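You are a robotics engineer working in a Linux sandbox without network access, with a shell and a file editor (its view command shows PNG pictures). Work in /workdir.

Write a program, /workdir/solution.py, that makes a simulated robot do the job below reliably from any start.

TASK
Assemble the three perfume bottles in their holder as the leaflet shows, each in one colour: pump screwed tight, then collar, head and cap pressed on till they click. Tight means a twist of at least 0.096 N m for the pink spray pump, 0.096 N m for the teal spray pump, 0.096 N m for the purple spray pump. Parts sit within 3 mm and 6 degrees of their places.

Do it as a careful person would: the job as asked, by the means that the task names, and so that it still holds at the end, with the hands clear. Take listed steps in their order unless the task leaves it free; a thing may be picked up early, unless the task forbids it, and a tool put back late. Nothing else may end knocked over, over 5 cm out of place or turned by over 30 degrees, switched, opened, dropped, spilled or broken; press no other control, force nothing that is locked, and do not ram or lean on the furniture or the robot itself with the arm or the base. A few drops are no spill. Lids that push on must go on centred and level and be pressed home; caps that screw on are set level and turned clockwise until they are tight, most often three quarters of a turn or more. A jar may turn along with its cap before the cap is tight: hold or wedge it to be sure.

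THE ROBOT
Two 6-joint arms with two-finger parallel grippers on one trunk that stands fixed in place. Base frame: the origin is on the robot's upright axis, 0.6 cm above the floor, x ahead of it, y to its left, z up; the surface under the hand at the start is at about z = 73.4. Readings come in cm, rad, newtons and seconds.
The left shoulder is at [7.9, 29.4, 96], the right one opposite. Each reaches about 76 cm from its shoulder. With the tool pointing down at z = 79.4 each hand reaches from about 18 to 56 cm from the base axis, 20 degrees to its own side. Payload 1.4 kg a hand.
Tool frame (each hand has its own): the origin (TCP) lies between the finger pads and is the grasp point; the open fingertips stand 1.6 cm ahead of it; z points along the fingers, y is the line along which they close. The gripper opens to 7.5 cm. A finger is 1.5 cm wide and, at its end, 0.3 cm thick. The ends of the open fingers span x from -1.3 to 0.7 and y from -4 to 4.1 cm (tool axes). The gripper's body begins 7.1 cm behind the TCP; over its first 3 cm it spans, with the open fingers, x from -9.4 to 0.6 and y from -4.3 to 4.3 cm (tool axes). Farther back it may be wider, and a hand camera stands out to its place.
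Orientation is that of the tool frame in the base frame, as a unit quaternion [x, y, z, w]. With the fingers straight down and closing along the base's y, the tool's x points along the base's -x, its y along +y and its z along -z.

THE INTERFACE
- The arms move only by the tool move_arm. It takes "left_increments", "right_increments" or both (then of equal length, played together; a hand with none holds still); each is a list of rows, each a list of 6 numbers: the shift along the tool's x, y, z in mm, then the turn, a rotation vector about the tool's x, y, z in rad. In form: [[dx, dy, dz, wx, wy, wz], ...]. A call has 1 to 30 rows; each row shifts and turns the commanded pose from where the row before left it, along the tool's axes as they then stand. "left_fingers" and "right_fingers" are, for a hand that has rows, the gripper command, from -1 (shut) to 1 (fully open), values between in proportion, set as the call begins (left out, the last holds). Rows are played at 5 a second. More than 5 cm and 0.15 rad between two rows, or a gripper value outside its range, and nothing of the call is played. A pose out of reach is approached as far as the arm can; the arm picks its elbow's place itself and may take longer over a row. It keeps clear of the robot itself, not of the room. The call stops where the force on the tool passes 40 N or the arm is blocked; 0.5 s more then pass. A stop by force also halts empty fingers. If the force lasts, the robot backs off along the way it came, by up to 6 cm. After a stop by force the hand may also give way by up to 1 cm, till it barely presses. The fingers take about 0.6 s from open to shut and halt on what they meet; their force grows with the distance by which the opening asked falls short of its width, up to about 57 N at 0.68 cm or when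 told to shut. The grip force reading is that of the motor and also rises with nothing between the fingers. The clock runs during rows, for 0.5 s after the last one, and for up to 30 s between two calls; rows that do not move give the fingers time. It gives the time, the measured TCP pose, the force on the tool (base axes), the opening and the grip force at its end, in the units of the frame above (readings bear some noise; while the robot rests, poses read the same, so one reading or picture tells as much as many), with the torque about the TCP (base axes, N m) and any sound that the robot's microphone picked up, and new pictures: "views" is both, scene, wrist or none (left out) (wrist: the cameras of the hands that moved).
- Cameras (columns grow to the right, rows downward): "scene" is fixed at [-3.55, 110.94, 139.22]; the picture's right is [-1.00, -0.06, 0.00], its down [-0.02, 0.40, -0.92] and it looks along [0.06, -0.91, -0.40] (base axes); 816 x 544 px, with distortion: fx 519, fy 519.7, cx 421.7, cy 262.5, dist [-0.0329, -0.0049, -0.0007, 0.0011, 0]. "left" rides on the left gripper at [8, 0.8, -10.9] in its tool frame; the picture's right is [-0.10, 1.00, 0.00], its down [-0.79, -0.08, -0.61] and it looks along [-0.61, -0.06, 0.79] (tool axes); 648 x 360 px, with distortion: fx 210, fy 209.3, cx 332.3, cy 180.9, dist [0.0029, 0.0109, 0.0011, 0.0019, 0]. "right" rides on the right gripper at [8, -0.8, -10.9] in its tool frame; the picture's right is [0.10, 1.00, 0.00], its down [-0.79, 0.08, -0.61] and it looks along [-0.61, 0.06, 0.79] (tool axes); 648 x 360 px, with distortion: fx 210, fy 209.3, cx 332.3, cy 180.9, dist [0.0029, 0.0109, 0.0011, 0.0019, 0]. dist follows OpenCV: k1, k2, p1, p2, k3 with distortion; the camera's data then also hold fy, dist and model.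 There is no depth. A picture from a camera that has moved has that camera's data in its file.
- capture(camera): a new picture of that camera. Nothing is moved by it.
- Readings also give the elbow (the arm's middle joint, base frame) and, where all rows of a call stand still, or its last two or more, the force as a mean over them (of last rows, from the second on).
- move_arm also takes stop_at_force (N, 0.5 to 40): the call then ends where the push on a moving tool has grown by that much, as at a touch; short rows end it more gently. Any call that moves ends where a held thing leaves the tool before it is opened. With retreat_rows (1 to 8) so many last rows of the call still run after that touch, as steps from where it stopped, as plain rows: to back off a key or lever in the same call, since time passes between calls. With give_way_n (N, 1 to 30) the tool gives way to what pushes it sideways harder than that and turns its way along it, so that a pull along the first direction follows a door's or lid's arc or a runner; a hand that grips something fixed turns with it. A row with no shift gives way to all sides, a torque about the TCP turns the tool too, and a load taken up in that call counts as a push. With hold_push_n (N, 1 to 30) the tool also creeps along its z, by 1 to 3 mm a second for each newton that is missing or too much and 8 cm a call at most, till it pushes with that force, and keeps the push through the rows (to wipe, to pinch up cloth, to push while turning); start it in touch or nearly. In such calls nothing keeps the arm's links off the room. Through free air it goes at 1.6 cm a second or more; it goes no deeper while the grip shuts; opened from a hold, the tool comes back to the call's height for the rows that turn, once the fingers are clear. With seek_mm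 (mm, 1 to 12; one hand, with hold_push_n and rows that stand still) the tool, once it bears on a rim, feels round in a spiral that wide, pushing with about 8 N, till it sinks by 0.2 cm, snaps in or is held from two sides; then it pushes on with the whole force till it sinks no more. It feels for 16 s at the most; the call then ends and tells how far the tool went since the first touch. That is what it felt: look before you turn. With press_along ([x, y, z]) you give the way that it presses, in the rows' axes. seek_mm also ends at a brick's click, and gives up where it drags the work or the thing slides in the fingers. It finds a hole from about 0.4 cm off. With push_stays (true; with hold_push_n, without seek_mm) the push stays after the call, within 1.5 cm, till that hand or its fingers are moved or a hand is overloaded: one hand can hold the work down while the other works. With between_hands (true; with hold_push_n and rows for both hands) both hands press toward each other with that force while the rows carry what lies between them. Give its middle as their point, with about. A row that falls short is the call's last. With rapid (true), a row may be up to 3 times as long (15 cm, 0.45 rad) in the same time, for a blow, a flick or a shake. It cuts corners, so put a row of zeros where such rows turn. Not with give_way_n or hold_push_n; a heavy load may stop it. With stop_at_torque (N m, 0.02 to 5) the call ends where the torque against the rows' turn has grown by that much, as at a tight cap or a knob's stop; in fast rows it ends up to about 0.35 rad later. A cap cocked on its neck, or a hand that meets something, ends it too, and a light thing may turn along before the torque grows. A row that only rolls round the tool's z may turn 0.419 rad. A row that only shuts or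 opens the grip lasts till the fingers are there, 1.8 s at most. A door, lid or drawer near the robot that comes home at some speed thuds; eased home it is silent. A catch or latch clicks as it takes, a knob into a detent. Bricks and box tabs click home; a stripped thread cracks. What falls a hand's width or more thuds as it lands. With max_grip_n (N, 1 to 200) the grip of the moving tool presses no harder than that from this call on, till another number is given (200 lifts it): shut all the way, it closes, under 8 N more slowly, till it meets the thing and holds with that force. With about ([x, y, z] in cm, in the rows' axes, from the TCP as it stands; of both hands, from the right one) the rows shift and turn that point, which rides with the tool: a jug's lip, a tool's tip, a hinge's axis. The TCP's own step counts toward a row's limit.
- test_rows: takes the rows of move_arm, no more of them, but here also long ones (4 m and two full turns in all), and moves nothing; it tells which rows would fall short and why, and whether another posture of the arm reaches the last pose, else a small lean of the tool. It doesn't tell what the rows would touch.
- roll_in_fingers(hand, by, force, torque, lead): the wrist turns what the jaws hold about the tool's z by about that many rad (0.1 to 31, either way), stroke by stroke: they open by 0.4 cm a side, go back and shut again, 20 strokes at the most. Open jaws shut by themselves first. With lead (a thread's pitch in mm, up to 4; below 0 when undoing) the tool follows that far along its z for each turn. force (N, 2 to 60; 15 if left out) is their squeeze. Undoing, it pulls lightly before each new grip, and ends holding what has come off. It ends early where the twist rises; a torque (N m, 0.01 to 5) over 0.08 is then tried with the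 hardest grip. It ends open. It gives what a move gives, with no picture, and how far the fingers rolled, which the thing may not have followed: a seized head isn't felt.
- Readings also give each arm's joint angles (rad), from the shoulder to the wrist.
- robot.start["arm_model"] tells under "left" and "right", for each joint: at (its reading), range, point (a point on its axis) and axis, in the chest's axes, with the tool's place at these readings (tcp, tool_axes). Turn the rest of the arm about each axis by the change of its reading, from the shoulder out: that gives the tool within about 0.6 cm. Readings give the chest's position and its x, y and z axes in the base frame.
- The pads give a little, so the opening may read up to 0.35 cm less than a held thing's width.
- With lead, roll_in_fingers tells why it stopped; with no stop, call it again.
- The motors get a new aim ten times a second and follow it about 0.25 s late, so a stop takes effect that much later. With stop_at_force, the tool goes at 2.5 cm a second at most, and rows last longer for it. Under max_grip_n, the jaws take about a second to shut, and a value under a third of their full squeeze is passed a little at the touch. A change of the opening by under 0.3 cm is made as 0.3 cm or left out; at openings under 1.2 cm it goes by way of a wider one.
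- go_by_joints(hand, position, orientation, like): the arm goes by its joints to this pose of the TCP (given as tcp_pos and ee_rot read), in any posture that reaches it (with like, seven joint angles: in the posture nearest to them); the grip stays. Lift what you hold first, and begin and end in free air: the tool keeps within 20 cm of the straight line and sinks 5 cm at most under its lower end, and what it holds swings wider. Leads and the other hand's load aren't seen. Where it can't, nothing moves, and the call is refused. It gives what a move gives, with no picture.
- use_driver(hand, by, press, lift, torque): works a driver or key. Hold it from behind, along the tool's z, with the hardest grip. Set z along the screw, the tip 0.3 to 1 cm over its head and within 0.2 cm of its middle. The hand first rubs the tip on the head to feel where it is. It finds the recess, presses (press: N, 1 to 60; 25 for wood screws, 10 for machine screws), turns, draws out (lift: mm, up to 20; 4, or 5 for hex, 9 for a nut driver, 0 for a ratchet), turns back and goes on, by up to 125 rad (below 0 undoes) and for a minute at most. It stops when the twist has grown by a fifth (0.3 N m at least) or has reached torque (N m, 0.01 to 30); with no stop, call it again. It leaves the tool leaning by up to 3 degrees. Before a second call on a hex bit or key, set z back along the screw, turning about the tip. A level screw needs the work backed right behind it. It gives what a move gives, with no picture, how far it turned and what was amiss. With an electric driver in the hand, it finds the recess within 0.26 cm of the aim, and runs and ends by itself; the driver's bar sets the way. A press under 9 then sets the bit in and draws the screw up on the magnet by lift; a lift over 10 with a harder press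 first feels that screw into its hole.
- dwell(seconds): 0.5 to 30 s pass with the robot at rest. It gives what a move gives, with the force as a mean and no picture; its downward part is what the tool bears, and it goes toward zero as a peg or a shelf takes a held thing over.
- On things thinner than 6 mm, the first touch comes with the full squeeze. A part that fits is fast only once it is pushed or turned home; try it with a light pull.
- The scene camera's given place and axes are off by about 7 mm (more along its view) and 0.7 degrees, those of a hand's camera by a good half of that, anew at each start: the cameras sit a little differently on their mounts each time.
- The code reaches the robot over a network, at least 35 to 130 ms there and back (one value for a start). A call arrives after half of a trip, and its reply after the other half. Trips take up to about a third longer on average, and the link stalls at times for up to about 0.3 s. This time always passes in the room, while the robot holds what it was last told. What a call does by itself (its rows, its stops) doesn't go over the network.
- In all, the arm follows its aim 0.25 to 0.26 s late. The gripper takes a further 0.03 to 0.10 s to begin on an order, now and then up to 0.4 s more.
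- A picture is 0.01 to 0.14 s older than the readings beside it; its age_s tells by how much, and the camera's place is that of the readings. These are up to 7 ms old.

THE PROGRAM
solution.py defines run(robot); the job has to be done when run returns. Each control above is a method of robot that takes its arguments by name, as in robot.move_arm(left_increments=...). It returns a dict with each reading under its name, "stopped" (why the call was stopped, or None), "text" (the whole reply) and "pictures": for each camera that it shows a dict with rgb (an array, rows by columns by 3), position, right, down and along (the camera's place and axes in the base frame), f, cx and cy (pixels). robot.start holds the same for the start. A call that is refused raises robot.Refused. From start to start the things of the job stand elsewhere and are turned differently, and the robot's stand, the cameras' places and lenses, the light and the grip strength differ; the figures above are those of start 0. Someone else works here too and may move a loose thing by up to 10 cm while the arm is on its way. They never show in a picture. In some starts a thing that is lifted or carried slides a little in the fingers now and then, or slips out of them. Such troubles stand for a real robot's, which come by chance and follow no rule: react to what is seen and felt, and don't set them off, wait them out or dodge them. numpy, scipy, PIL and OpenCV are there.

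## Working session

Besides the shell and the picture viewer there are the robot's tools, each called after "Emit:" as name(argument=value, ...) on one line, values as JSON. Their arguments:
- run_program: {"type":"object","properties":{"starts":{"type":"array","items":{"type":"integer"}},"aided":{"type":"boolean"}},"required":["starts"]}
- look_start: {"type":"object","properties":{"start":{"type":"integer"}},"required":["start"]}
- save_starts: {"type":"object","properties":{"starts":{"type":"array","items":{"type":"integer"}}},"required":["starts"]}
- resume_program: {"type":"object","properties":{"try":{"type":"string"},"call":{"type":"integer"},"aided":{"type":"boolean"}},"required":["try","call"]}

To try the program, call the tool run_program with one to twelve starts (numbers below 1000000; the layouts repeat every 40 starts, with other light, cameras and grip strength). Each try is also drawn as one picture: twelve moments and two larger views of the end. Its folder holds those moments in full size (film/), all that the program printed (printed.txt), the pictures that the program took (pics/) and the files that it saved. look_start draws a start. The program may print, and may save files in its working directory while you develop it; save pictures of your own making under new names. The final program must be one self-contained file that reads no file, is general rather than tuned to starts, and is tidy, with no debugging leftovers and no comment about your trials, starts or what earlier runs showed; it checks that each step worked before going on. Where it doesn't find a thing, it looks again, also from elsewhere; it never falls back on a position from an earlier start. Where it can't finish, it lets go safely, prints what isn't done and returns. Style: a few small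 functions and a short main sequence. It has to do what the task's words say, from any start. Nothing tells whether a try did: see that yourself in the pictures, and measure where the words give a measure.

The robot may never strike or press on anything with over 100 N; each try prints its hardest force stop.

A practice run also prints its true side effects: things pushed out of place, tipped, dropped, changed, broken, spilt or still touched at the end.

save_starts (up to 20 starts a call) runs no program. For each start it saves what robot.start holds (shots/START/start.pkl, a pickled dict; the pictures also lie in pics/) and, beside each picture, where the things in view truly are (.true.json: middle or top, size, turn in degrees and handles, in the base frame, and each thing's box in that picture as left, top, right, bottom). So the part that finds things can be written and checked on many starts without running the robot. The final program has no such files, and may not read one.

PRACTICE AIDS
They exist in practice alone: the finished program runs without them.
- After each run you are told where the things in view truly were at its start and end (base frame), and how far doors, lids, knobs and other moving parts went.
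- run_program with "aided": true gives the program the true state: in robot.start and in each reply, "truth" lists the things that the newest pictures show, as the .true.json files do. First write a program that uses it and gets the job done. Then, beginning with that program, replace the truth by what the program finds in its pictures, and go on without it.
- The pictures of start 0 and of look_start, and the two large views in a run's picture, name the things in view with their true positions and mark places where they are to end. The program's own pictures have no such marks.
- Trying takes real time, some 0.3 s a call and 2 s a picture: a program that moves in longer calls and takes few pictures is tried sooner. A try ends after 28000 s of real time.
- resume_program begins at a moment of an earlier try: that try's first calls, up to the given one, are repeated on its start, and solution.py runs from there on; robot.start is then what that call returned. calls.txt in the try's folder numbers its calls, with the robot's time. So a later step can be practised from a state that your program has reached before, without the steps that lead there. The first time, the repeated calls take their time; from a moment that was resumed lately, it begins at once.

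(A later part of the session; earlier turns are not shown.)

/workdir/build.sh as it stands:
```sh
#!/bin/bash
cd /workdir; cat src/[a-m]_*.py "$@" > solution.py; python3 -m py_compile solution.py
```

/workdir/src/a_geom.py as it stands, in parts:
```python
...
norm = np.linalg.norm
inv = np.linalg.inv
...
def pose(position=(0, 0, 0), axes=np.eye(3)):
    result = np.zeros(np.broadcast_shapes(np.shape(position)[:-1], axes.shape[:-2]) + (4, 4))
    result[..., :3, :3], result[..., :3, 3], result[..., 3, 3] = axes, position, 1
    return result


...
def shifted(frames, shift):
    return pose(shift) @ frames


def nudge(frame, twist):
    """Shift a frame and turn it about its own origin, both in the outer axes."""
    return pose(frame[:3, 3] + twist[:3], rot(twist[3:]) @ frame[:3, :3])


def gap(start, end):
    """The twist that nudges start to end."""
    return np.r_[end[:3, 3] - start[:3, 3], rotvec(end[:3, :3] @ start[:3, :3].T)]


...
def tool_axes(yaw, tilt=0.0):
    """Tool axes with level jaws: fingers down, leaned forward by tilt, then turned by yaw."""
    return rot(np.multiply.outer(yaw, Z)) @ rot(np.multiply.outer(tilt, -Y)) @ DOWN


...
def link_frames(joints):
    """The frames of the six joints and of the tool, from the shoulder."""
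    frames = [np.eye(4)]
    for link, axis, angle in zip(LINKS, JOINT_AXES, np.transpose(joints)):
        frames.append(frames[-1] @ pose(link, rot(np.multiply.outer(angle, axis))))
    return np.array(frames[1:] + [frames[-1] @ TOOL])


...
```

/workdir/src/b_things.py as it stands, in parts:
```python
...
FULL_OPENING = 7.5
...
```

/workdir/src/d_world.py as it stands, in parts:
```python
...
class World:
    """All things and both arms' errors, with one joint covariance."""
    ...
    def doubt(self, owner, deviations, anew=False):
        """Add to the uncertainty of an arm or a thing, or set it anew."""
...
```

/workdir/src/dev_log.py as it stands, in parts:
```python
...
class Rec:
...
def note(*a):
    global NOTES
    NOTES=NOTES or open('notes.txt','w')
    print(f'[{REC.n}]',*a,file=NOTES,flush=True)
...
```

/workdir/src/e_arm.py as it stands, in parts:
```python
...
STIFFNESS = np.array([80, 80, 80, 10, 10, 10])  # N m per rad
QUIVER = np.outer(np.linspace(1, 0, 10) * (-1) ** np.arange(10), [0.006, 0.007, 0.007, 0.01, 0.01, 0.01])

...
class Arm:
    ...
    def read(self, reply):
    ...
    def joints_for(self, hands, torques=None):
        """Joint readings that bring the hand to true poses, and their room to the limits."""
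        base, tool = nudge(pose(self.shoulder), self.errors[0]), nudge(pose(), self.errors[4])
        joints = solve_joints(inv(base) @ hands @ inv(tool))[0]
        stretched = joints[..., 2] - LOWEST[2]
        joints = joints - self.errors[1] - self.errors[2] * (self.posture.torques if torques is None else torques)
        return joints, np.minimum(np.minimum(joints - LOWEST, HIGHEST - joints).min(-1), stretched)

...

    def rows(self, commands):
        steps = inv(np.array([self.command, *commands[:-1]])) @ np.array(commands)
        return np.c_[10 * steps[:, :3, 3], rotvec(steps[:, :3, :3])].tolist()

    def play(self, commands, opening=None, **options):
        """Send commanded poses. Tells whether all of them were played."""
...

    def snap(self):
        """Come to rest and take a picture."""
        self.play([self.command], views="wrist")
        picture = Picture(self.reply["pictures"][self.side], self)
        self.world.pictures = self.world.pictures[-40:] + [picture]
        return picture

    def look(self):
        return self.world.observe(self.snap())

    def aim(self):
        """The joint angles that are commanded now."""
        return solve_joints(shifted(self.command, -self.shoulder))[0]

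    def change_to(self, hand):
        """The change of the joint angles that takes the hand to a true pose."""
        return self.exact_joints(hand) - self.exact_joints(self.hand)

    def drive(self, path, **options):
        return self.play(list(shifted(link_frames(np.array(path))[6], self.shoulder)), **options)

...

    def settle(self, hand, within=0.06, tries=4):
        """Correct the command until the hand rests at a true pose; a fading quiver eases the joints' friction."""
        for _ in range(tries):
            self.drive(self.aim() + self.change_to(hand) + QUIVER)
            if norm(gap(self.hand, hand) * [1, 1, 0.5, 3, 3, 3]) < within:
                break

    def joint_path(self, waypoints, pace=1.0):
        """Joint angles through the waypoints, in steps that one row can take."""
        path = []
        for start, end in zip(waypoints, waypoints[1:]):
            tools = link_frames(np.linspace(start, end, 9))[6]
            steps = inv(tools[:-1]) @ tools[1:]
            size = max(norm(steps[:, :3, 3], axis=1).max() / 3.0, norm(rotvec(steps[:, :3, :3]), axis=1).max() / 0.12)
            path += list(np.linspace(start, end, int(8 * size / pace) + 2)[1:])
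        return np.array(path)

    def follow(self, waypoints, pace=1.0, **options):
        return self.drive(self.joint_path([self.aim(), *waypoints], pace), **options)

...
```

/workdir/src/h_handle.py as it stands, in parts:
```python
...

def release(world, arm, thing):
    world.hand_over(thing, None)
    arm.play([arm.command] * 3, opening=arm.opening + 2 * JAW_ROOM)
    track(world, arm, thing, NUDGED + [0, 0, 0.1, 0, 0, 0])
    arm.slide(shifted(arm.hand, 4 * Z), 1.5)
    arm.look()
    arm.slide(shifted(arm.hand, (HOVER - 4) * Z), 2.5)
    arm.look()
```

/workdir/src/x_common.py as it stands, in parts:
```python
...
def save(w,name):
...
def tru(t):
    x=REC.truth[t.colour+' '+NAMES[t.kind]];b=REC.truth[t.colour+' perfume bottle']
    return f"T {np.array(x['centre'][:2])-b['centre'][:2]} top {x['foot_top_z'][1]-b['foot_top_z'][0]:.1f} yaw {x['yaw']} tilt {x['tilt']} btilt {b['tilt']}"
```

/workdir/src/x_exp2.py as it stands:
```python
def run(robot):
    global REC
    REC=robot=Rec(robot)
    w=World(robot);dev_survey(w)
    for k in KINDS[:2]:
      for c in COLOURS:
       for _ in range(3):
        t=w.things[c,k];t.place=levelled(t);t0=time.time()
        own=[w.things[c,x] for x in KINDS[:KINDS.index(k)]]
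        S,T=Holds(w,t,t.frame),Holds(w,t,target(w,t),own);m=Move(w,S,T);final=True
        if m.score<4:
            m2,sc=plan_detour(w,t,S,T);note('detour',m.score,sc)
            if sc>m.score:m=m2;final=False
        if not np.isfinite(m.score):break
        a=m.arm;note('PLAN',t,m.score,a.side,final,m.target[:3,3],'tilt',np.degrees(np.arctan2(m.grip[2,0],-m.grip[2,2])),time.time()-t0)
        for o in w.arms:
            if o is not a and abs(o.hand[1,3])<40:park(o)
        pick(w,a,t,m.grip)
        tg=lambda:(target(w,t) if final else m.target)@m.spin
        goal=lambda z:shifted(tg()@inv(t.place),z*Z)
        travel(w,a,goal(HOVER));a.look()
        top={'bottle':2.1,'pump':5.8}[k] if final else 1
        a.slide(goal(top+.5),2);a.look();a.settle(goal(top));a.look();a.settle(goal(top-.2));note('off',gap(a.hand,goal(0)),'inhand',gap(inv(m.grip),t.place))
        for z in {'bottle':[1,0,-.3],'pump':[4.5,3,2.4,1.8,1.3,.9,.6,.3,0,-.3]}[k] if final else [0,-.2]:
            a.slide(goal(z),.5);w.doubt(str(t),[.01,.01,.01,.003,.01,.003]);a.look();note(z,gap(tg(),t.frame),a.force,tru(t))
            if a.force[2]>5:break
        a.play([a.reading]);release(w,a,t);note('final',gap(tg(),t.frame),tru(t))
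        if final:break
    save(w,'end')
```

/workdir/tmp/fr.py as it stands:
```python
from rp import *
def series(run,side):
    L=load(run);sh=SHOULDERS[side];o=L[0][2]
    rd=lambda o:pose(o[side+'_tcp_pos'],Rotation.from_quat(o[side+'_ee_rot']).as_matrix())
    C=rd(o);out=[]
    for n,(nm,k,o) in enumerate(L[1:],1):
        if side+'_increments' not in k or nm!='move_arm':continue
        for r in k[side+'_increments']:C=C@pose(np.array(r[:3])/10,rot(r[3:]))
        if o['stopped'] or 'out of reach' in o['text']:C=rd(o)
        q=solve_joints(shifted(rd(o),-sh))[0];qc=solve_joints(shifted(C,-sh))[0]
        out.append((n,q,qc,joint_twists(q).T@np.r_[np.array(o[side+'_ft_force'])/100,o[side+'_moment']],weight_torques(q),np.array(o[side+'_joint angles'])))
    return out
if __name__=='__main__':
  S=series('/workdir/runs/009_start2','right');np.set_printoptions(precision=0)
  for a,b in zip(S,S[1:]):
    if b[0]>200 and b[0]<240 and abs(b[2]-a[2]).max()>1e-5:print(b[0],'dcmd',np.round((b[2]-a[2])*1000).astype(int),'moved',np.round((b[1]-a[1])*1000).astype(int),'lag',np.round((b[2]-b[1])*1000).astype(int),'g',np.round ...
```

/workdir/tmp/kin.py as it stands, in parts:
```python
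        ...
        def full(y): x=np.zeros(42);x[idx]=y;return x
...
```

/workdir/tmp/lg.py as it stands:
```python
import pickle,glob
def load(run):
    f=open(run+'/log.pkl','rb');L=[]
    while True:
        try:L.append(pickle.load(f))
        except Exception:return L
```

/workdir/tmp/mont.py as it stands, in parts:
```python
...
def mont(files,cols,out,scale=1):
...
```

```bash
cd /workdir/tmp && export OMP_NUM_THREADS=1 && python3 - <<'E' | tr -s ' '
from fr import *
S=series('/workdir/runs/011_start2','left');L=load('/workdir/runs/011_start2')
I=lambda x:np.round(x*1000).astype(int)
for a,b in zip(S,S[1:]):
    if (40<b[0]<68 or 98<b[0]<111 or 136<b[0]<151) and (abs(b[2]-a[2]).max()>1e-5 or abs(b[1]-a[1]).max()>3e-3):print(b[0],len(L[b[0]][1]['left_increments']),'dcmd',I(b[2]-a[2]),'moved',I(b[1]-a[1]),'lag',I(b[2]-b[1]),'mm',np.round(10*(link_frames(b[2])[6]-link_frames(b[1])[6])[:3,3],1))
E
```

```text
41 10 dcmd [ -3 15 24 -46 1 -2] moved [ -5 15 30 -55 -3 2] lag [-4 -2 1 4 1 -1] mm [-1.2 0.4 0.5]
42 3 dcmd [ 2 69 31 -97 2 -4] moved [ -2 57 30 -90 3 -2] lag [ 0 10 2 -3 0 -3] mm [-1.1 1.4 -2.6]
44 10 dcmd [ 4 25 10 -30 0 2] moved [ 3 31 10 -31 -1 -3] lag [-1 3 2 -1 1 1] mm [-0.7 0.9 -1. ]
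45 10 dcmd [ 4 -6 0 1 1 3] moved [6 2 0 1 2 3] lag [-4 -5 3 -1 0 1] mm [-0.5 -0.5 0.8]
46 10 dcmd [-2 -8 0 1 -1 1] moved [ -7 -10 2 0 -1 1] lag [ 1 -3 1 0 1 1] mm [0.5 0.1 0.5]
48 6 dcmd [0 0 0 0 0 0] moved [ 4 0 0 -2 -2 1] lag [-3 -2 1 1 2 0] mm [-0.4 0. 0.5]
50 5 dcmd [ 3 -212 -170 380 0 3] moved [ 5 -206 -162 374 1 5] lag [-5 -8 -7 7 1 -3] mm [-0.2 -1.7 3.4]
51 1 dcmd [0 0 0 0 0 0] moved [ 1 1 -3 4 0 0] lag [ -6 -10 -3 3 1 -2] mm [-0.4 -1.8 2.9]
52 5 dcmd [ 228 441 -609 189 31 264] moved [ 224 424 -595 180 29 262] lag [ -2 7 -17 13 3 -1] mm [ 0.9 -1.3 1.4]
54 4 dcmd [ 0 95 114 -202 4 1] moved [ 0 97 105 -194 1 -2] lag [-2 6 -7 6 8 1] mm [ 0.7 0.2 -0.2]
56 10 dcmd [ 2 7 16 -25 2 4] moved [ 1 15 14 -26 6 7] lag [ 0 -4 -4 5 4 -1] mm [0.9 0.1 2.4]
57 10 dcmd [ 2 -9 2 1 -4 -3] moved [ 3 -9 4 -1 -3 -6] lag [-1 -4 -5 7 2 1] mm [ 0.8 -0.5 2.8]
58 10 dcmd [ 0 -1 -2 2 -2 2] moved [ 2 -1 -3 0 -4 3] lag [-4 -4 -4 8 4 0] mm [-0.3 -0.6 2.5]
59 10 dcmd [-3 0 1 1 1 0] moved [-5 4 -5 10 5 -4] lag [-1 -7 2 -1 0 4] mm [ 0.4 -0.7 2.2]
61 10 dcmd [ -2 3 4 -11 -2 3] moved [ -1 2 9 -14 -4 6] lag [-2 -6 -3 2 3 1] mm [ 1. -1. 2.9]
62 10 dcmd [ 0 1 -4 2 1 -2] moved [-2 1 -8 5 0 -2] lag [-1 -7 1 0 4 1] mm [ 0.8 -0.1 2.2]
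63 10 dcmd [ 1 0 4 -2 1 0] moved [ 4 -5 15 -8 2 2] lag [-3 -2 -9 5 2 -1] mm [ 1.4 -2.2 2.8]
64 10 dcmd [ 1 4 -10 5 0 -2] moved [ -1 1 -13 8 0 0] lag [-2 1 -7 2 2 -3] mm [ 1.1 -1.2 1.2]
65 3 dcmd [ 1 19 15 -31 0 -2] moved [ 2 9 2 -18 -1 -1] lag [ -3 11 7 -11 3 -5] mm [-1.7 0.6 -5.5]
67 4 dcmd [ -2 30 26 -46 0 -2] moved [ -3 0 9 -12 10 -6] lag [ -2 42 23 -45 -6 0] mm [ -4.6 1.6 -20.6]
99 10 dcmd [ 3 -3 6 -4 1 2] moved [ 5 1 11 -5 -1 1] lag [ 0 -12 2 -1 -1 5] mm [ 0.9 -1. 4.5]
100 10 dcmd [ 2 -4 -5 1 2 1] moved [ 1 -10 -9 3 3 3] lag [ 1 -7 6 -3 -2 3] mm [-0.2 0.3 1.5]
101 10 dcmd [ 1 5 3 -1 0 -2] moved [ 4 9 -4 4 -2 -2] lag [ -1 -11 13 -8 0 3] mm [-1.1 0.3 1.4]
103 10 dcmd [ -3 -3 14 -14 3 0] moved [ -2 1 18 -19 3 0] lag [ -3 -15 10 -3 0 3] mm [-1.1 -0.5 3.8]
104 10 dcmd [-3 -3 -4 5 1 0] moved [-8 -4 -4 10 6 -3] lag [ 2 -14 10 -9 -5 6] mm [ 0.7 -0.4 3.5]
105 10 dcmd [ 3 0 -1 -5 -4 2] moved [ 3 -1 7 -15 -8 7] lag [ 2 -13 2 2 -1 1] mm [ 0.9 -0. 4.7]
106 10 dcmd [ 2 1 -7 10 1 -3] moved [ 6 -2 -14 21 -1 -6] lag [-2 -9 9 -9 1 4] mm [-0.1 -0.5 1.5]
107 3 dcmd [ -2 18 20 -38 2 2] moved [ -4 11 18 -38 2 -1] lag [-1 -2 11 -9 1 7] mm [-0.9 1. -1.6]
109 3 dcmd [ -5 17 27 -41 7 1] moved [ -4 15 27 -41 7 4] lag [-3 1 10 -9 1 5] mm [-1.9 0.3 -2.5]
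138 10 dcmd [ 0 15 -7 -1 0 2] moved [ 2 25 -13 4 3 1] lag [ -5 -18 28 -21 2 1] mm [-1.9 -0.6 1.3]
139 10 dcmd [ 0 -10 6 -4 -2 1] moved [-1 -8 11 -9 -1 -1] lag [ -3 -19 24 -16 0 3] mm [-1.4 -0.4 3.1]
140 10 dcmd [ 1 -2 -3 4 -2 2] moved [-1 -4 1 3 -3 3] lag [ -1 -18 20 -14 1 2] mm [-0.1 -0.3 3.4]
141 10 dcmd [ 1 2 -4 2 0 0] moved [ 2 -4 20 -17 2 -2] lag [ -2 -12 -4 4 -1 5] mm [ 0.6 -2. 6.5]
143 10 dcmd [ 3 10 -25 16 -2 0] moved [ 3 9 -39 31 -5 0] lag [ -2 -10 10 -12 1 4] mm [ 0.4 -1.1 2.3]
144 10 dcmd [ 2 2 14 -15 1 0] moved [ 3 3 20 -23 5 3] lag [ -2 -11 5 -4 -3 1] mm [-0.2 -1.8 4.1]
145 10 dcmd [ 0 -1 -5 7 -2 -2] moved [ 0 10 -26 19 -6 -3] lag [ -2 -22 26 -17 1 2] mm [-0.9 0.1 3.7]
146 10 dcmd [ 0 -11 21 -12 1 0] moved [ 0 -16 39 -23 3 0] lag [ -2 -17 9 -6 -1 2] mm [-0. -1.6 5.7]
147 2 dcmd [ -1 15 0 -18 0 0] moved [ -1 -1 6 -15 -1 0] lag [-2 -1 3 -9 0 2] mm [ 0.3 -1.6 -0.3]
149 4 dcmd [ -2 31 7 -30 -1 0] moved [ -1 37 -8 -19 1 1] lag [ -2 -7 19 -20 -2 2] mm [-1. -1. -1.3]
```

```bash
cd /workdir && cat > src/x_exp3.py <<'E'
def run(robot):
    global REC
    REC=robot=Rec(robot)
    w=World(robot);a=w.arms[0]
    a.follow([a.joints_for(pose([40,15,17],tool_axes(-.3,.2)))[0]])
    for j in range(5):
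        for d in [1]*20+[-1]*30:
            a.drive([a.aim()+np.eye(6)[j]*d*(.001 if j<3 else .0015)]*4)
    note(a.reply['text'])
E
./build.sh src/dev_log.py src/x_common.py src/x_exp3.py
```

```text
(no output)
```

Emit:
run_program(starts=[2], aided=true)

```text
start 2: the program ran to its end; ended at 355 s after 251 calls; force stops 0; side effects: none; picture: runs/012_start2/film.png
truly, at the start (base frame, cm): pink perfume bottle middle [22.6, 12.3, 77.3], turned -91.0 degrees; teal perfume bottle middle [28.0, 37.2, 77.3], turned 146.0 degrees; purple perfume bottle middle [41.5, 36.4, 77.3], turned -109.0 degrees; pink spray pump middle [27.8, -4.5, 75.2], turned 5.0 degrees; pink bottle collar middle [19.5, -4.2, 75.0], turned 81.0 degrees; pink spray head middle [30.9, 29.3, 74.8], turned 42.0 degrees; pink bottle cap middle [39.2, 17.6, 76.0], turned -38.0 degrees; teal spray pump middle [24.1, -13.1, 75.2], turned -94.0 degrees; teal bottle collar middle [28.6, 6.4, 75.0], turned 91.0 degrees; teal spray head middle [22.4, 20.9, 74.8], turned -130.0 degrees; teal bottle cap middle [43.3, 7.0, 76.0], turned -157.0 degrees; purple spray pump middle [22.7, -26.8, 75.2], turned -49.0 degrees; purple bottle collar middle [43.0, -16.1, 75.0], turned 101.0 degrees; purple spray head middle [38.1, 25.5, 74.8], turned -20.0 degrees; purple bottle cap middle [43.0, 1.4, 76.0], turned -9.0 degrees; perfume bottles leaflet middle [62.0, -6.1, 87.4], turned -96.0 degrees
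truly, at the end (base frame, cm): pink perfume bottle middle [22.6, 12.3, 77.3], turned -91.0 degrees; teal perfume bottle middle [28.0, 37.2, 77.3], turned 146.0 degrees; purple perfume bottle middle [41.5, 36.4, 77.3], turned -109.0 degrees; pink spray pump middle [27.8, -4.5, 75.2], turned 5.0 degrees; pink bottle collar middle [19.5, -4.2, 75.0], turned 81.0 degrees; pink spray head middle [30.9, 29.3, 74.8], turned 42.0 degrees; pink bottle cap middle [39.2, 17.6, 76.0], turned -38.0 degrees; teal spray pump middle [24.1, -13.1, 75.2], turned -94.0 degrees; teal bottle collar middle [28.6, 6.4, 75.0], turned 91.0 degrees; teal spray head middle [22.4, 20.9, 74.8], turned -130.0 degrees; teal bottle cap middle [43.3, 7.0, 76.0], turned -157.0 degrees; purple spray pump middle [22.7, -26.8, 75.2], turned -49.0 degrees; purple bottle collar middle [43.0, -16.1, 75.0], turned 101.0 degrees; purple spray head middle [38.1, 25.5, 74.8], turned -20.0 degrees; purple bottle cap middle [43.0, 1.4, 76.0], turned -9.0 degrees; perfume bottles leaflet middle [62.0, -6.1, 87.4], turned -96.0 degrees
```

```bash
cd /workdir/tmp && cat ../runs/012_start2/notes.txt | grep -v '^right' ; cat > plot.py <<'E'
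import cv2,numpy as np
def plot(series,w=620,h=300,title='',dots=False):
    im=np.full((h,w,3),255,np.uint8);C=[(200,0,0),(0,0,220),(0,150,0),(200,0,200),(0,160,200),(0,0,0)]
    S=[(np.arange(len(s)),np.array(s)) if np.ndim(s)==1 else (np.array(s[0]),np.array(s[1])) for s in series]
    x0,x1=min(s[0].min() for s in S),max(s[0].max() for s in S);y0,y1=min(s[1].min() for s in S),max(s[1].max() for s in S)
    f=lambda x,y:np.c_[45+(x-x0)/(x1-x0+1e-9)*(w-55),h-20-(y-y0)/(y1-y0+1e-9)*(h-40)].astype(np.int32)
    for y in np.linspace(y0,y1,6):
        p=f(np.array([x0,x1]),np.array([y,y]));cv2.line(im,tuple(p[0].tolist()),tuple(p[1].tolist()),(220,220,220));cv2.putText(im,f'{y:.3g}',(0,int(p[0,1])),0,.4,(0,0,0))
    for (x,y),c in zip(S,C*3):
        p=f(x,y)
        if not dots:cv2.polylines(im,[p],False,c)
        for q in p:cv2.circle(im,tuple(q.tolist()),2,c,-1)
    cv2.putText(im,f'{title}  x {x0:.3g}..{x1:.3g}',(60,13),0,.45,(0,0,0));return im
E
python3 - <<'E'
from fr import *;from plot import plot
S=series('/workdir/runs/012_start2','left');ims=[]
for j in range(5):
    s=S[50*j:50*j+51];J=[0,1,3,4,5][j]
    c=np.array([x[2][j] for x in s]);q=np.array([x[1][j] for x in s]);t=np.array([x[3][j] for x in s]);qq=np.array([x[5][J] for x in s])*(-1 if j==4 else 1)
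    qq=qq-qq.mean()+q.mean()
    ims.append(plot([(c-c[0])*1e3,(qq-c[0])*1e3]+([(qq-t/STIFFNESS[j]-c[0])*1e3] if j<3 else []),title=f'J{j+1}'))
A=np.array([x[5] for x in S]);ims.append(plot([(A[:,k]-A[0,k])*1e3 for k in (0,1,3,4,5)]))
mont(ims,3,'a.png')
E
```

```text
[251] time: 354.6
left_tcp_pos: [40.86, 14.09, 91.99]
left_ee_rot: [0.154, 0.98, -0.026, 0.121]
left_ft_force: [-1.3, 0.0, -0.4]
left_mean force: [-1.56, 0.59, -0.06]
left_moment: [0.03, -0.02, -0.01]
left_gripper_width: 7.5
left_finger_force: 0.0
left_joint angles: [0.422, 0.38, 0.0, 1.597, 0.916, 1.585, 0.108]
left_elbow: [16.81, 25.19, 120.51]
left joints allow a turn about the tool's z of: [2.269, -1.92]
chest position: [-0.0, -0.0, 96.0]
chest axes: [[1.0, 0.0, 0.0], [0.0, 1.0, 0.0], [0.0, 0.0, 1.0]]
```

View /workdir/tmp/a.png

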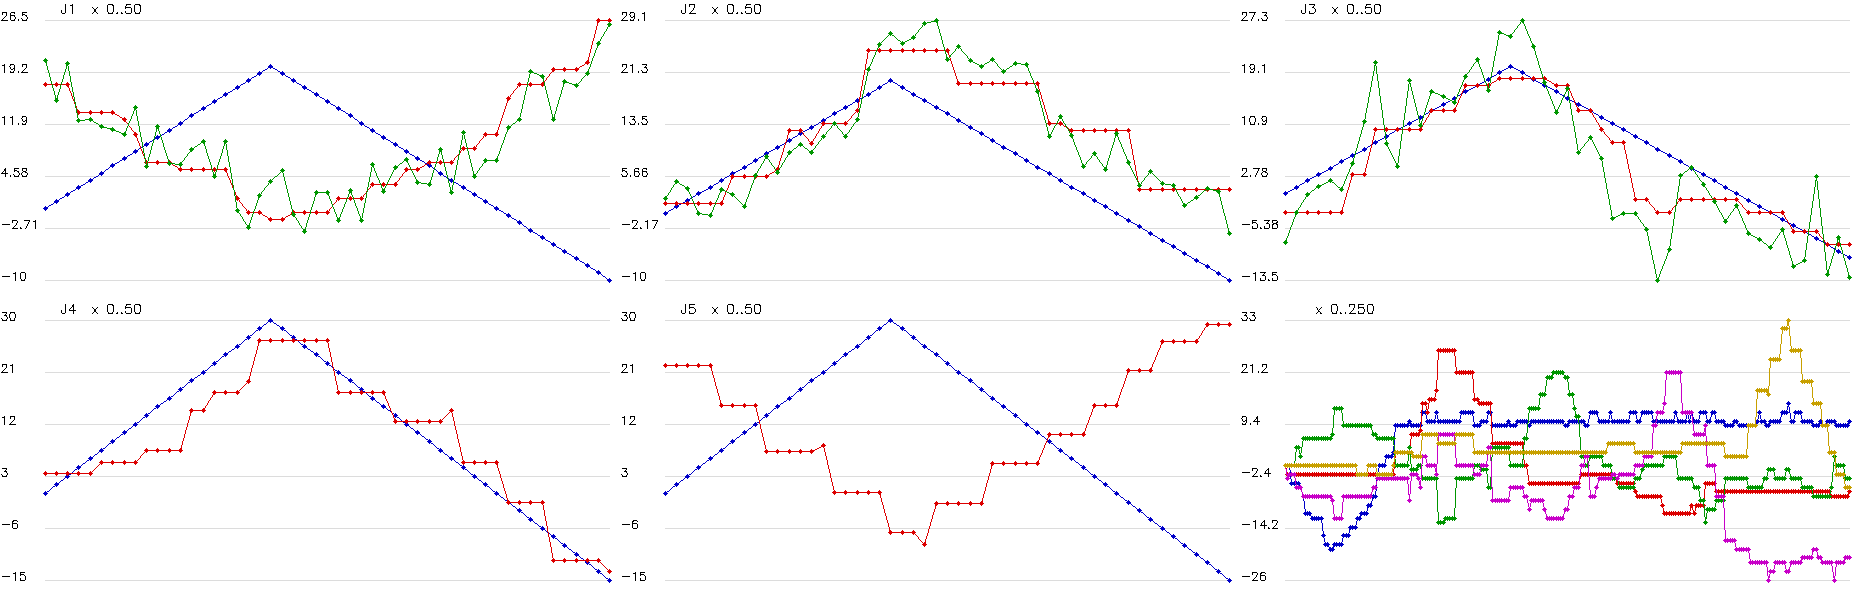

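```bash
cd /workdir && cat > src/x_exp3.py <<'E'
def run(robot):
    global REC
    REC=robot=Rec(robot)
    w=World(robot);a=w.arms[0]
    q0=a.joints_for(pose([42,10,15],tool_axes(-.3,.1)))[0]
    for mode in range(6):
        a.follow([q0+[0,-.05,-.1,.1,0,0],q0])
        for i in range(40):
            c=shifted(a.command,-.07*Z)
            yaw=lambda x:nudge(c,np.r_[0,0,0,0,0,x])
            rows=[[c,c],[yaw(.02),c,yaw(-.02),c,c],[yaw(.04*(-1)**i)]*2,[shifted(c,.5*Z),shifted(c,.25*Z),c,c],[shifted(c,.6*Z),shifted(c,.6*Z),c,c],[shifted(c,.07*Z*k/10) for k in range(10,-1,-1)]][mode]
            a.play(rows)
E
./build.sh src/dev_log.py src/x_common.py src/x_exp3.py
```

```text
(no output)
```

Emit:
run_program(starts=[2], aided=true)

```text
start 2: the program ran to its end; ended at 381 s after 246 calls; force stops 0; side effects: none; picture: runs/013_start2/film.png
truly, at the start (base frame, cm): pink perfume bottle middle [22.6, 12.3, 77.3], turned -91.0 degrees; teal perfume bottle middle [28.0, 37.2, 77.3], turned 146.0 degrees; purple perfume bottle middle [41.5, 36.4, 77.3], turned -109.0 degrees; pink spray pump middle [27.8, -4.5, 75.2], turned 5.0 degrees; pink bottle collar middle [19.5, -4.2, 75.0], turned 81.0 degrees; pink spray head middle [30.9, 29.3, 74.8], turned 42.0 degrees; pink bottle cap middle [39.2, 17.6, 76.0], turned -38.0 degrees; teal spray pump middle [24.1, -13.1, 75.2], turned -94.0 degrees; teal bottle collar middle [28.6, 6.4, 75.0], turned 91.0 degrees; teal spray head middle [22.4, 20.9, 74.8], turned -130.0 degrees; teal bottle cap middle [43.3, 7.0, 76.0], turned -157.0 degrees; purple spray pump middle [22.7, -26.8, 75.2], turned -49.0 degrees; purple bottle collar middle [43.0, -16.1, 75.0], turned 101.0 degrees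; purple spray head middle [38.1, 25.5, 74.8], turned -20.0 degrees; purple bottle cap middle [43.0, 1.4, 76.0], turned -9.0 degrees; perfume bottles leaflet middle [62.0, -6.1, 87.4], turned -96.0 degrees
truly, at the end (base frame, cm): pink perfume bottle middle [22.6, 12.3, 77.3], turned -91.0 degrees; teal perfume bottle middle [28.0, 37.2, 77.3], turned 146.0 degrees; purple perfume bottle middle [41.5, 36.4, 77.3], turned -109.0 degrees; pink spray pump middle [27.8, -4.5, 75.2], turned 5.0 degrees; pink bottle collar middle [19.5, -4.2, 75.0], turned 81.0 degrees; pink spray head middle [30.9, 29.3, 74.8], turned 42.0 degrees; pink bottle cap middle [39.2, 17.6, 76.0], turned -38.0 degrees; teal spray pump middle [24.1, -13.1, 75.2], turned -94.0 degrees; teal bottle collar middle [28.6, 6.4, 75.0], turned 91.0 degrees; teal spray head middle [22.4, 20.9, 74.8], turned -130.0 degrees; teal bottle cap middle [43.3, 7.0, 76.0], turned -157.0 degrees; purple spray pump middle [22.7, -26.8, 75.2], turned -49.0 degrees; purple bottle collar middle [43.0, -16.1, 75.0], turned 101.0 degrees; purple spray head middle [38.1, 25.5, 74.8], turned -20.0 degrees; purple bottle cap middle [43.0, 1.4, 76.0], turned -9.0 degrees; perfume bottles leaflet middle [62.0, -6.1, 87.4], turned -96.0 degrees
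```

```bash
cd /workdir/tmp && python3 - <<'E'
from fr import *;from plot import plot
S=series('/workdir/runs/013_start2','left');ims=[]
for j in range(6):
    s=S[41*j:41*j+41]
    e=np.array([10*(link_frames(x[1])[6]-link_frames(x[2])[6])[:3,3] for x in s])
    ims.append(plot(list(e.T),title=f'mode {j} std {e[5:].std(0)}'))
mont(ims,3,'a.png')
E
```

```text
(no output)
```

View /workdir/tmp/a.png

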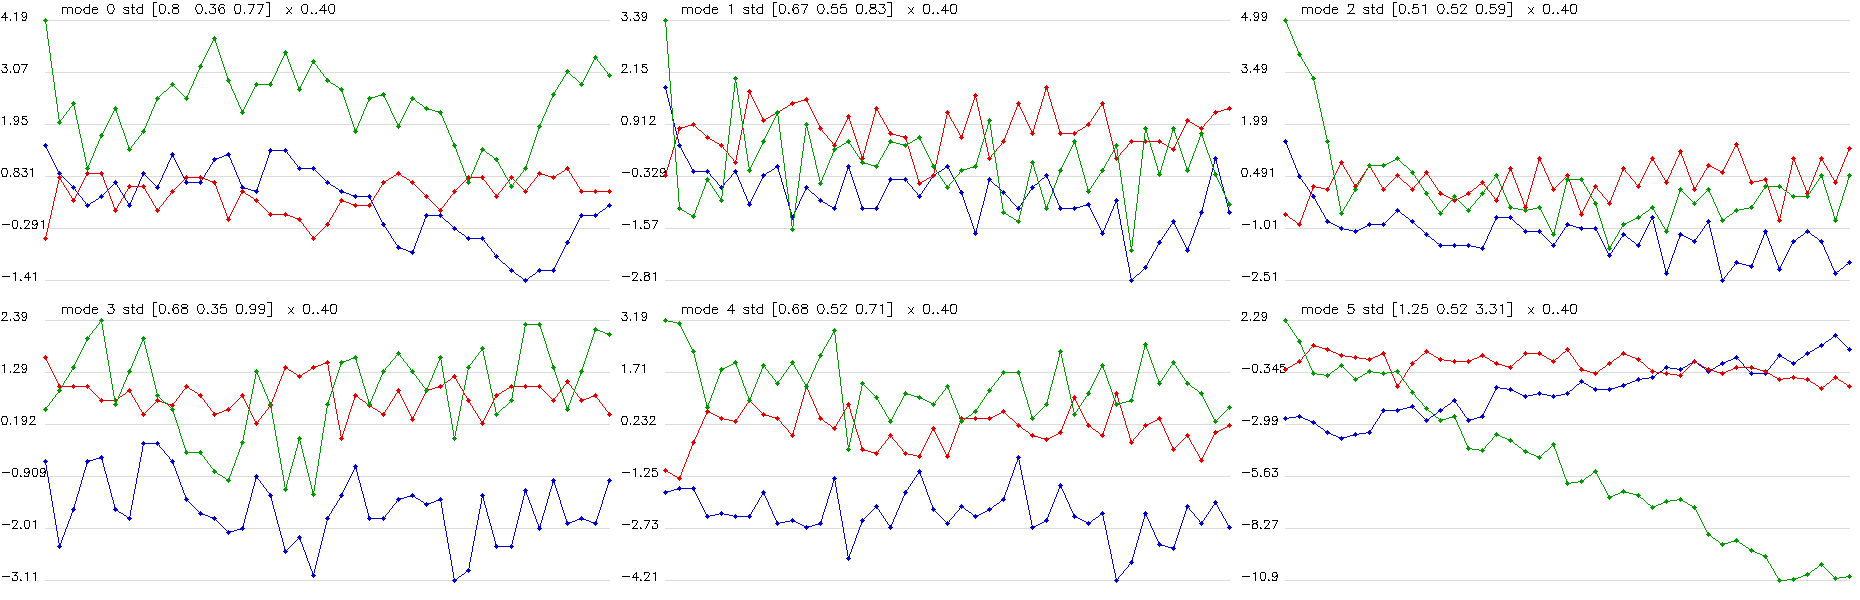

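```bash
cd /workdir && export OMP_NUM_THREADS=1 && python3 - <<'E'
p='src/e_arm.py';s=open(p).read()
a=s.index('QUIVER =');b=s.index('\n',a)+1;s=s[:a]+s[b:]
a=s.index('    def rows');b=s.index('    def snap')
s=s[:a]+'''    def rows_to(self, command):
        """Advance the command to a pose by as few rows as may be, rounded as the robot rounds them."""
        twist = gap(self.command, command)
        for left in range(int(max(norm(twist[:3]) / 4.8, norm(twist[3:]) / 0.145)), -1, -1):
            step = gap(pose(), inv(self.command) @ command) / (left + 1)
            step = np.r_[step[:3].round(2), step[3:].round(3)]
            self.command = self.command @ nudge(pose(), step)
            yield (step * [10, 10, 10, 1, 1, 1]).round(3).tolist()

    def play(self, commands, opening=None, **options):
        """Send commanded poses. Tells whether all of them were played."""
        if opening is not None:
            options[f"{self.side}_fingers"] = float(np.clip(2 * opening / FULL_OPENING - 1, -1, 1))
        rows = [row for command in commands for row in self.rows_to(command)]
        for first in range(0, len(rows), 30):
            self.read(self.robot.move_arm(**{f"{self.side}_increments": rows[first:first + 30]}, **options))
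            if self.reply["stopped"] or "out of reach" in self.reply["text"]:
                self.command = self.reading
                return False
        return True

'''+s[b:]
a=s.index('    def settle');b=s.index('    def joint_path')
s=s[:a]+'''    def settle(self, hand, within=0.06, tries=8):
        """Correct the command until the hand rests at a true pose."""
        for _ in range(tries):
            if norm(gap(self.hand, hand) * [1, 1, 0.7, 3, 3, 3]) < within:
                break
            self.drive([self.aim() + 0.7 * self.change_to(hand)])

'''+s[b:]
open(p,'w').write(s)
p='src/h_handle.py';s=open(p).read()
s=s.replace('''def release(''','''def lower(arm, goal, depth, within):
    """Creep down toward a pose, holding back while the part is off its line. Ends where it meets something."""
    def lag():
        return arm.reading[2, 3] - arm.command[2, 3]

    slack, free_lag = arm.aim() - arm.posture.joints, lag()
    for _ in range(60):
        off = gap(arm.hand, goal)
        if -off[2] < depth or lag() - free_lag > 0.6:
            break
        step = 0.15 if norm(off[:2]) < within else 0.02
        arm.drive([arm.aim() + arm.change_to(nudge(arm.hand, off * [0.6, 0.6, 0, 0.3, 0.3, 0.3] - np.r_[step * Z, 0, 0, 0]))])
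    return slack


def release(''')
open(p,'w').write(s)
p='src/x_exp2.py';s=open(p).read()
a=s.index("        for z in {");b=s.index("        if final:break")
s=s[:a]+'''        for z,wi in {'bottle':[(1.2,.05),(-1,.15)],'pump':[(4.8,.08),(2.6,.2),(1.2,.07),(-1,.06)]}[k] if final else [(-1,.2)]:
            sl=lower(a,goal(0),z,wi);w.doubt(str(t),[.01,.01,.01,.003,.01,.003]);a.look();note(z,gap(tg(),t.frame),a.force,tru(t))
        a.drive([a.posture.joints+sl]);release(w,a,t);note('final',gap(tg(),t.frame),tru(t));save(w,t)
'''+s[b:]
open(p,'w').write(s)
E
./build.sh src/dev_log.py src/x_common.py src/x_exp2.py
```

```text
(no output)
```

Emit:
run_program(starts=[2], aided=true)

```text
start 2: the program ran to its end; ended at 520 s after 495 calls; force stops 0; side effects: none; picture: runs/014_start2/film.png
truly, at the start (base frame, cm): pink perfume bottle middle [22.6, 12.3, 77.3], turned -91.0 degrees; teal perfume bottle middle [28.0, 37.2, 77.3], turned 146.0 degrees; purple perfume bottle middle [41.5, 36.4, 77.3], turned -109.0 degrees; pink spray pump middle [27.8, -4.5, 75.2], turned 5.0 degrees; pink bottle collar middle [19.5, -4.2, 75.0], turned 81.0 degrees; pink spray head middle [30.9, 29.3, 74.8], turned 42.0 degrees; pink bottle cap middle [39.2, 17.6, 76.0], turned -38.0 degrees; teal spray pump middle [24.1, -13.1, 75.2], turned -94.0 degrees; teal bottle collar middle [28.6, 6.4, 75.0], turned 91.0 degrees; teal spray head middle [22.4, 20.9, 74.8], turned -130.0 degrees; teal bottle cap middle [43.3, 7.0, 76.0], turned -157.0 degrees; purple spray pump middle [22.7, -26.8, 75.2], turned -49.0 degrees; purple bottle collar middle [43.0, -16.1, 75.0], turned 101.0 degrees; purple spray head middle [38.1, 25.5, 74.8], turned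 -20.0 degrees; purple bottle cap middle [43.0, 1.4, 76.0], turned -9.0 degrees; perfume bottles leaflet middle [62.0, -6.1, 87.4], turned -96.0 degrees
truly, at the end (base frame, cm): pink perfume bottle middle [36.7, 9.4, 77.9], turned -92.0 degrees; teal perfume bottle middle [36.2, 0.9, 77.9], turned 87.0 degrees; purple perfume bottle middle [35.9, -7.6, 77.9], turned -93.0 degrees; pink spray pump middle [36.7, 9.4, 79.7], turned -176.0 degrees; pink spray head middle [30.9, 29.3, 74.8], turned 42.0 degrees; pink bottle cap middle [39.2, 17.6, 76.0], turned -38.0 degrees; teal spray pump middle [24.2, -13.3, 75.2], turned -52.0 degrees; teal bottle collar middle [28.6, 6.4, 75.0], turned 91.0 degrees; teal spray head middle [22.4, 20.9, 74.8], turned -130.0 degrees; teal bottle cap middle [43.3, 7.0, 76.0], turned -157.0 degrees; purple spray pump middle [25.5, -9.5, 75.2], turned -110.0 degrees; purple bottle collar middle [43.0, -16.1, 75.0], turned 101.0 degrees; purple spray head middle [38.1, 25.5, 74.8], turned -20.0 degrees; purple bottle cap middle [43.0, 1.4, 76.0], turned -9.0 degrees; pink gift box lid flap middle [35.4, 45.4, 74.3], turned to 0.0 degrees (shut 90.0, open 0.0); pink gift box right lid wing middle [26.1, 54.0, 74.3], turned to 0.0 degrees (shut 90.0, open 0.0)
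truly, parts that move: pink gift box lid flap turns from 90 (shut) to 0 (open) degrees: 0 at the start, 0 to 0 on the way, 0 at the end; pink gift box right lid wing turns from 90 (shut) to 0 (open) degrees: 0 at the start, 0 to 0 on the way, 0 at the end; pink gift box left lid wing turns from 90 (shut) to 0 (open) degrees: 0 at the start, 0 to 0 on the way, 0 at the end; pink gift box lid turns from 90 (shut) to 0 (open) degrees: -0 at the start, -0 to -0 on the way, -0 at the end
```

```bash
cd /workdir && cat runs/014_start2/notes.txt | tr -s ' ' | cut -c1-200
```

```text
[36] PLAN pink bottle 6.8383100981179155 left True [36.24 9.23 0.56] tilt 0.0 0.12052655220031738
[71] off [-0.01 0.04 -1.96 0. 0. 0. ] inhand [-0.21 -0. -0.03 0. -0.03 -0. ]
[80] 1.2 [-0.05 -0.01 1.03 -0. -0. 0. ] [-0.9 1.5 -0.1] T [0. 0.] top 6.3 yaw -93.0 tilt 2 btilt 2
[92] -1 [-0.03 -0.01 0.09 0. -0. 0. ] [ 0.1 -1.3 4. ] T [0. 0.] top 6.3 yaw -93.0 tilt 2 btilt 2
[99] final [-0.04 0.08 0.01 0. -0. 0. ] T [0. 0.] top 6.2 yaw -93.0 tilt 0 btilt 0
[99] saved pink bottle
[99] PLAN teal bottle 6.827249611718434 left True [35.82 0.75 0.58] tilt -6.000000000000001 0.11213970184326172
[135] off [-0.05 0.02 -1.93 0. 0. 0. ] inhand [ 0.01 0. -0.07 -0. -0.01 -0. ]
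[146] 1.2 [ 0.09 -0.05 1.13 0. 0. -0. ] [-1.8 2. -0.1] T [0. 0.] top 6.3 yaw 87.0 tilt 2 btilt 2
[159] -1 [ 0.1 0.01 0.02 0. -0.01 0. ] [-1.1 2.2 2.3] T [0. 0.] top 6.2 yaw 88.0 tilt 1 btilt 1
[166] final [ 0.02 0.05 0.03 0. -0.01 0. ] T [0. 0.] top 6.2 yaw 87.0 tilt 0 btilt 0
[166] saved teal bottle
[166] PLAN purple bottle 6.732879985781196 left True [35.39 -7.73 0.57] tilt -12.0 0.10790824890136719
[201] off [-0.09 0.09 -1.92 0. 0.01 0. ] inhand [-0.13 -0. -0.09 0. -0.04 0. ]
[222] 1.2 [ 0.09 -0.07 1.16 -0. -0. 0. ] [ 1.1 -0.6 -1.4] T [0. 0.] top 6.3 yaw -92.0 tilt 2 btilt 2
[235] -1 [ 0.06 0.01 0.08 -0. 0. -0. ] [-1.1 1.4 0.3] T [0. 0.] top 6.3 yaw -93.0 tilt 2 btilt 2
[242] final [-0. 0.03 0. -0. -0.01 0. ] T [0. 0.] top 6.2 yaw -93.0 tilt 0 btilt 0
[242] saved purple bottle
[242] detour -inf 4.0509485115020745
[242] PLAN pink pump 5.9993300548628286 left False [31.48 21.68 1.07] tilt -96.00000000000001 1.0178298950195312
[244] low {'teal bottle': 0.48}
[260] low {'purple bottle': 0.18}
[262] low {'pink pump': 0.49}
[274] off [-0.04 0.04 -0.81 0. 0. 0.01] inhand [ 0.03 -0. 0.31 -0.02 -0.02 0.01]
[285] -1 [ 0.02 0.06 -0.07 -0. 0.01 0. ] [-2.3 0.9 5.2] T [-5.4 11.7] top 1.8 yaw -42.0 tilt 91 btilt 0
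[292] final [-0.02 0.04 -0.12 0.02 -0.02 -0.01] T [-5.4 11.7] top 1.7 yaw -51.0 tilt 89 btilt 0
[292] saved pink pump
[292] PLAN pink pump 5.666178667988104 left True [36.22 9.35 5.86] tilt -59.99999999999999 0.26473379135131836
[294] low {'pink head': 0.36}
[296] low {'pink head': 0.43}
[300] low {'purple head': 0.0}
[307] low {'pink bottle': 0.47}
[327] off [-0.02 -0.03 -5.65 0. 0. -0. ] inhand [-0.18 -0.01 0.01 0.02 -0.01 0. ]
[337] low {'pale holder': 0.42}
[337] 4.8 [-0.08 -0.07 4.74 -0. 0. -0.01] [-1. 0.5 0.5] T [-0.1 0. ] top 12.4 yaw -177.0 tilt 1 btilt 0
[354] low {'pink bottle': 0.47}
[354] 2.6 [-0.2 0.08 2.46 0. 0.01 0. ] [-0.6 0.4 0.2] T [-0.2 0.1] top 10.1 yaw -176.0 tilt 1 btilt 0
[374] 1.2 [-0. -0.12 1.1 -0. -0.01 -0. ] [-0.2 -0.3 0.9] T [ 0. -0.1] top 8.7 yaw -176.0 tilt 0 btilt 0
[394] -1 [ 0.06 -0.03 0.59 -0.01 -0.01 0. ] [0.6 0.1 2.8] T [0. 0.] top 8.2 yaw -176.0 tilt 0 btilt 0
[401] final [ 0.02 -0.02 0.53 -0. -0. -0.01] T [0. 0.] top 8.2 yaw -176.0 tilt 0 btilt 0
[401] saved pink pump
[401] detour -inf -inf
[401] PLAN purple pump 5.695413241747103 right True [35.38 -7.67 5.8 ] tilt -59.99999999999999 0.2928619384765625
[434] off [ 0.04 0.02 -5.65 -0. 0. 0. ] inhand [ 0.08 0.01 -0.05 0. -0.01 -0.01]
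[454] 4.8 [ 0.07 0.04 5.24 0.01 -0.01 -0. ] [-1.2 0.4 1.9] T [0.2 0.1] top 12.9 yaw -170.0 tilt 4 btilt 0
[460] 2.6 [ 0.15 0.07 5.25 0.01 -0.01 -0. ] [-1.6 -0.9 3.5] T [0.3 0.2] top 12.9 yaw -170.0 tilt 4 btilt 0
[473] 1.2 [ 0.19 0.05 5.25 0.01 -0.01 -0. ] [-0.2 -1.5 4.4] T [0.4 0.1] top 13.0 yaw -170.0 tilt 3 btilt 1
[488] -1 [ 0.12 0.05 5.25 0.01 -0.01 -0. ] [-0.8 -0.7 5.4] T [0.3 0.1] top 12.9 yaw -170.0 tilt 4 btilt 0
[491] low {'purple pump': 0.0}
[493] low {'purple pump': 0.02}
[495] low {'purple pump': 0.0}
[495] final [ 0.14 0.02 5.24 0.01 -0.02 -0.01] T [-10.4 -1.9] top 2.0 yaw -110.0 tilt 88 btilt 0
[495] saved purple pump
[495] saved end
```

```bash
cd /workdir && python3 tmp/show.py 014 z 50 116 92 260 307 394 401 412 418
```

```text
(no output)
```

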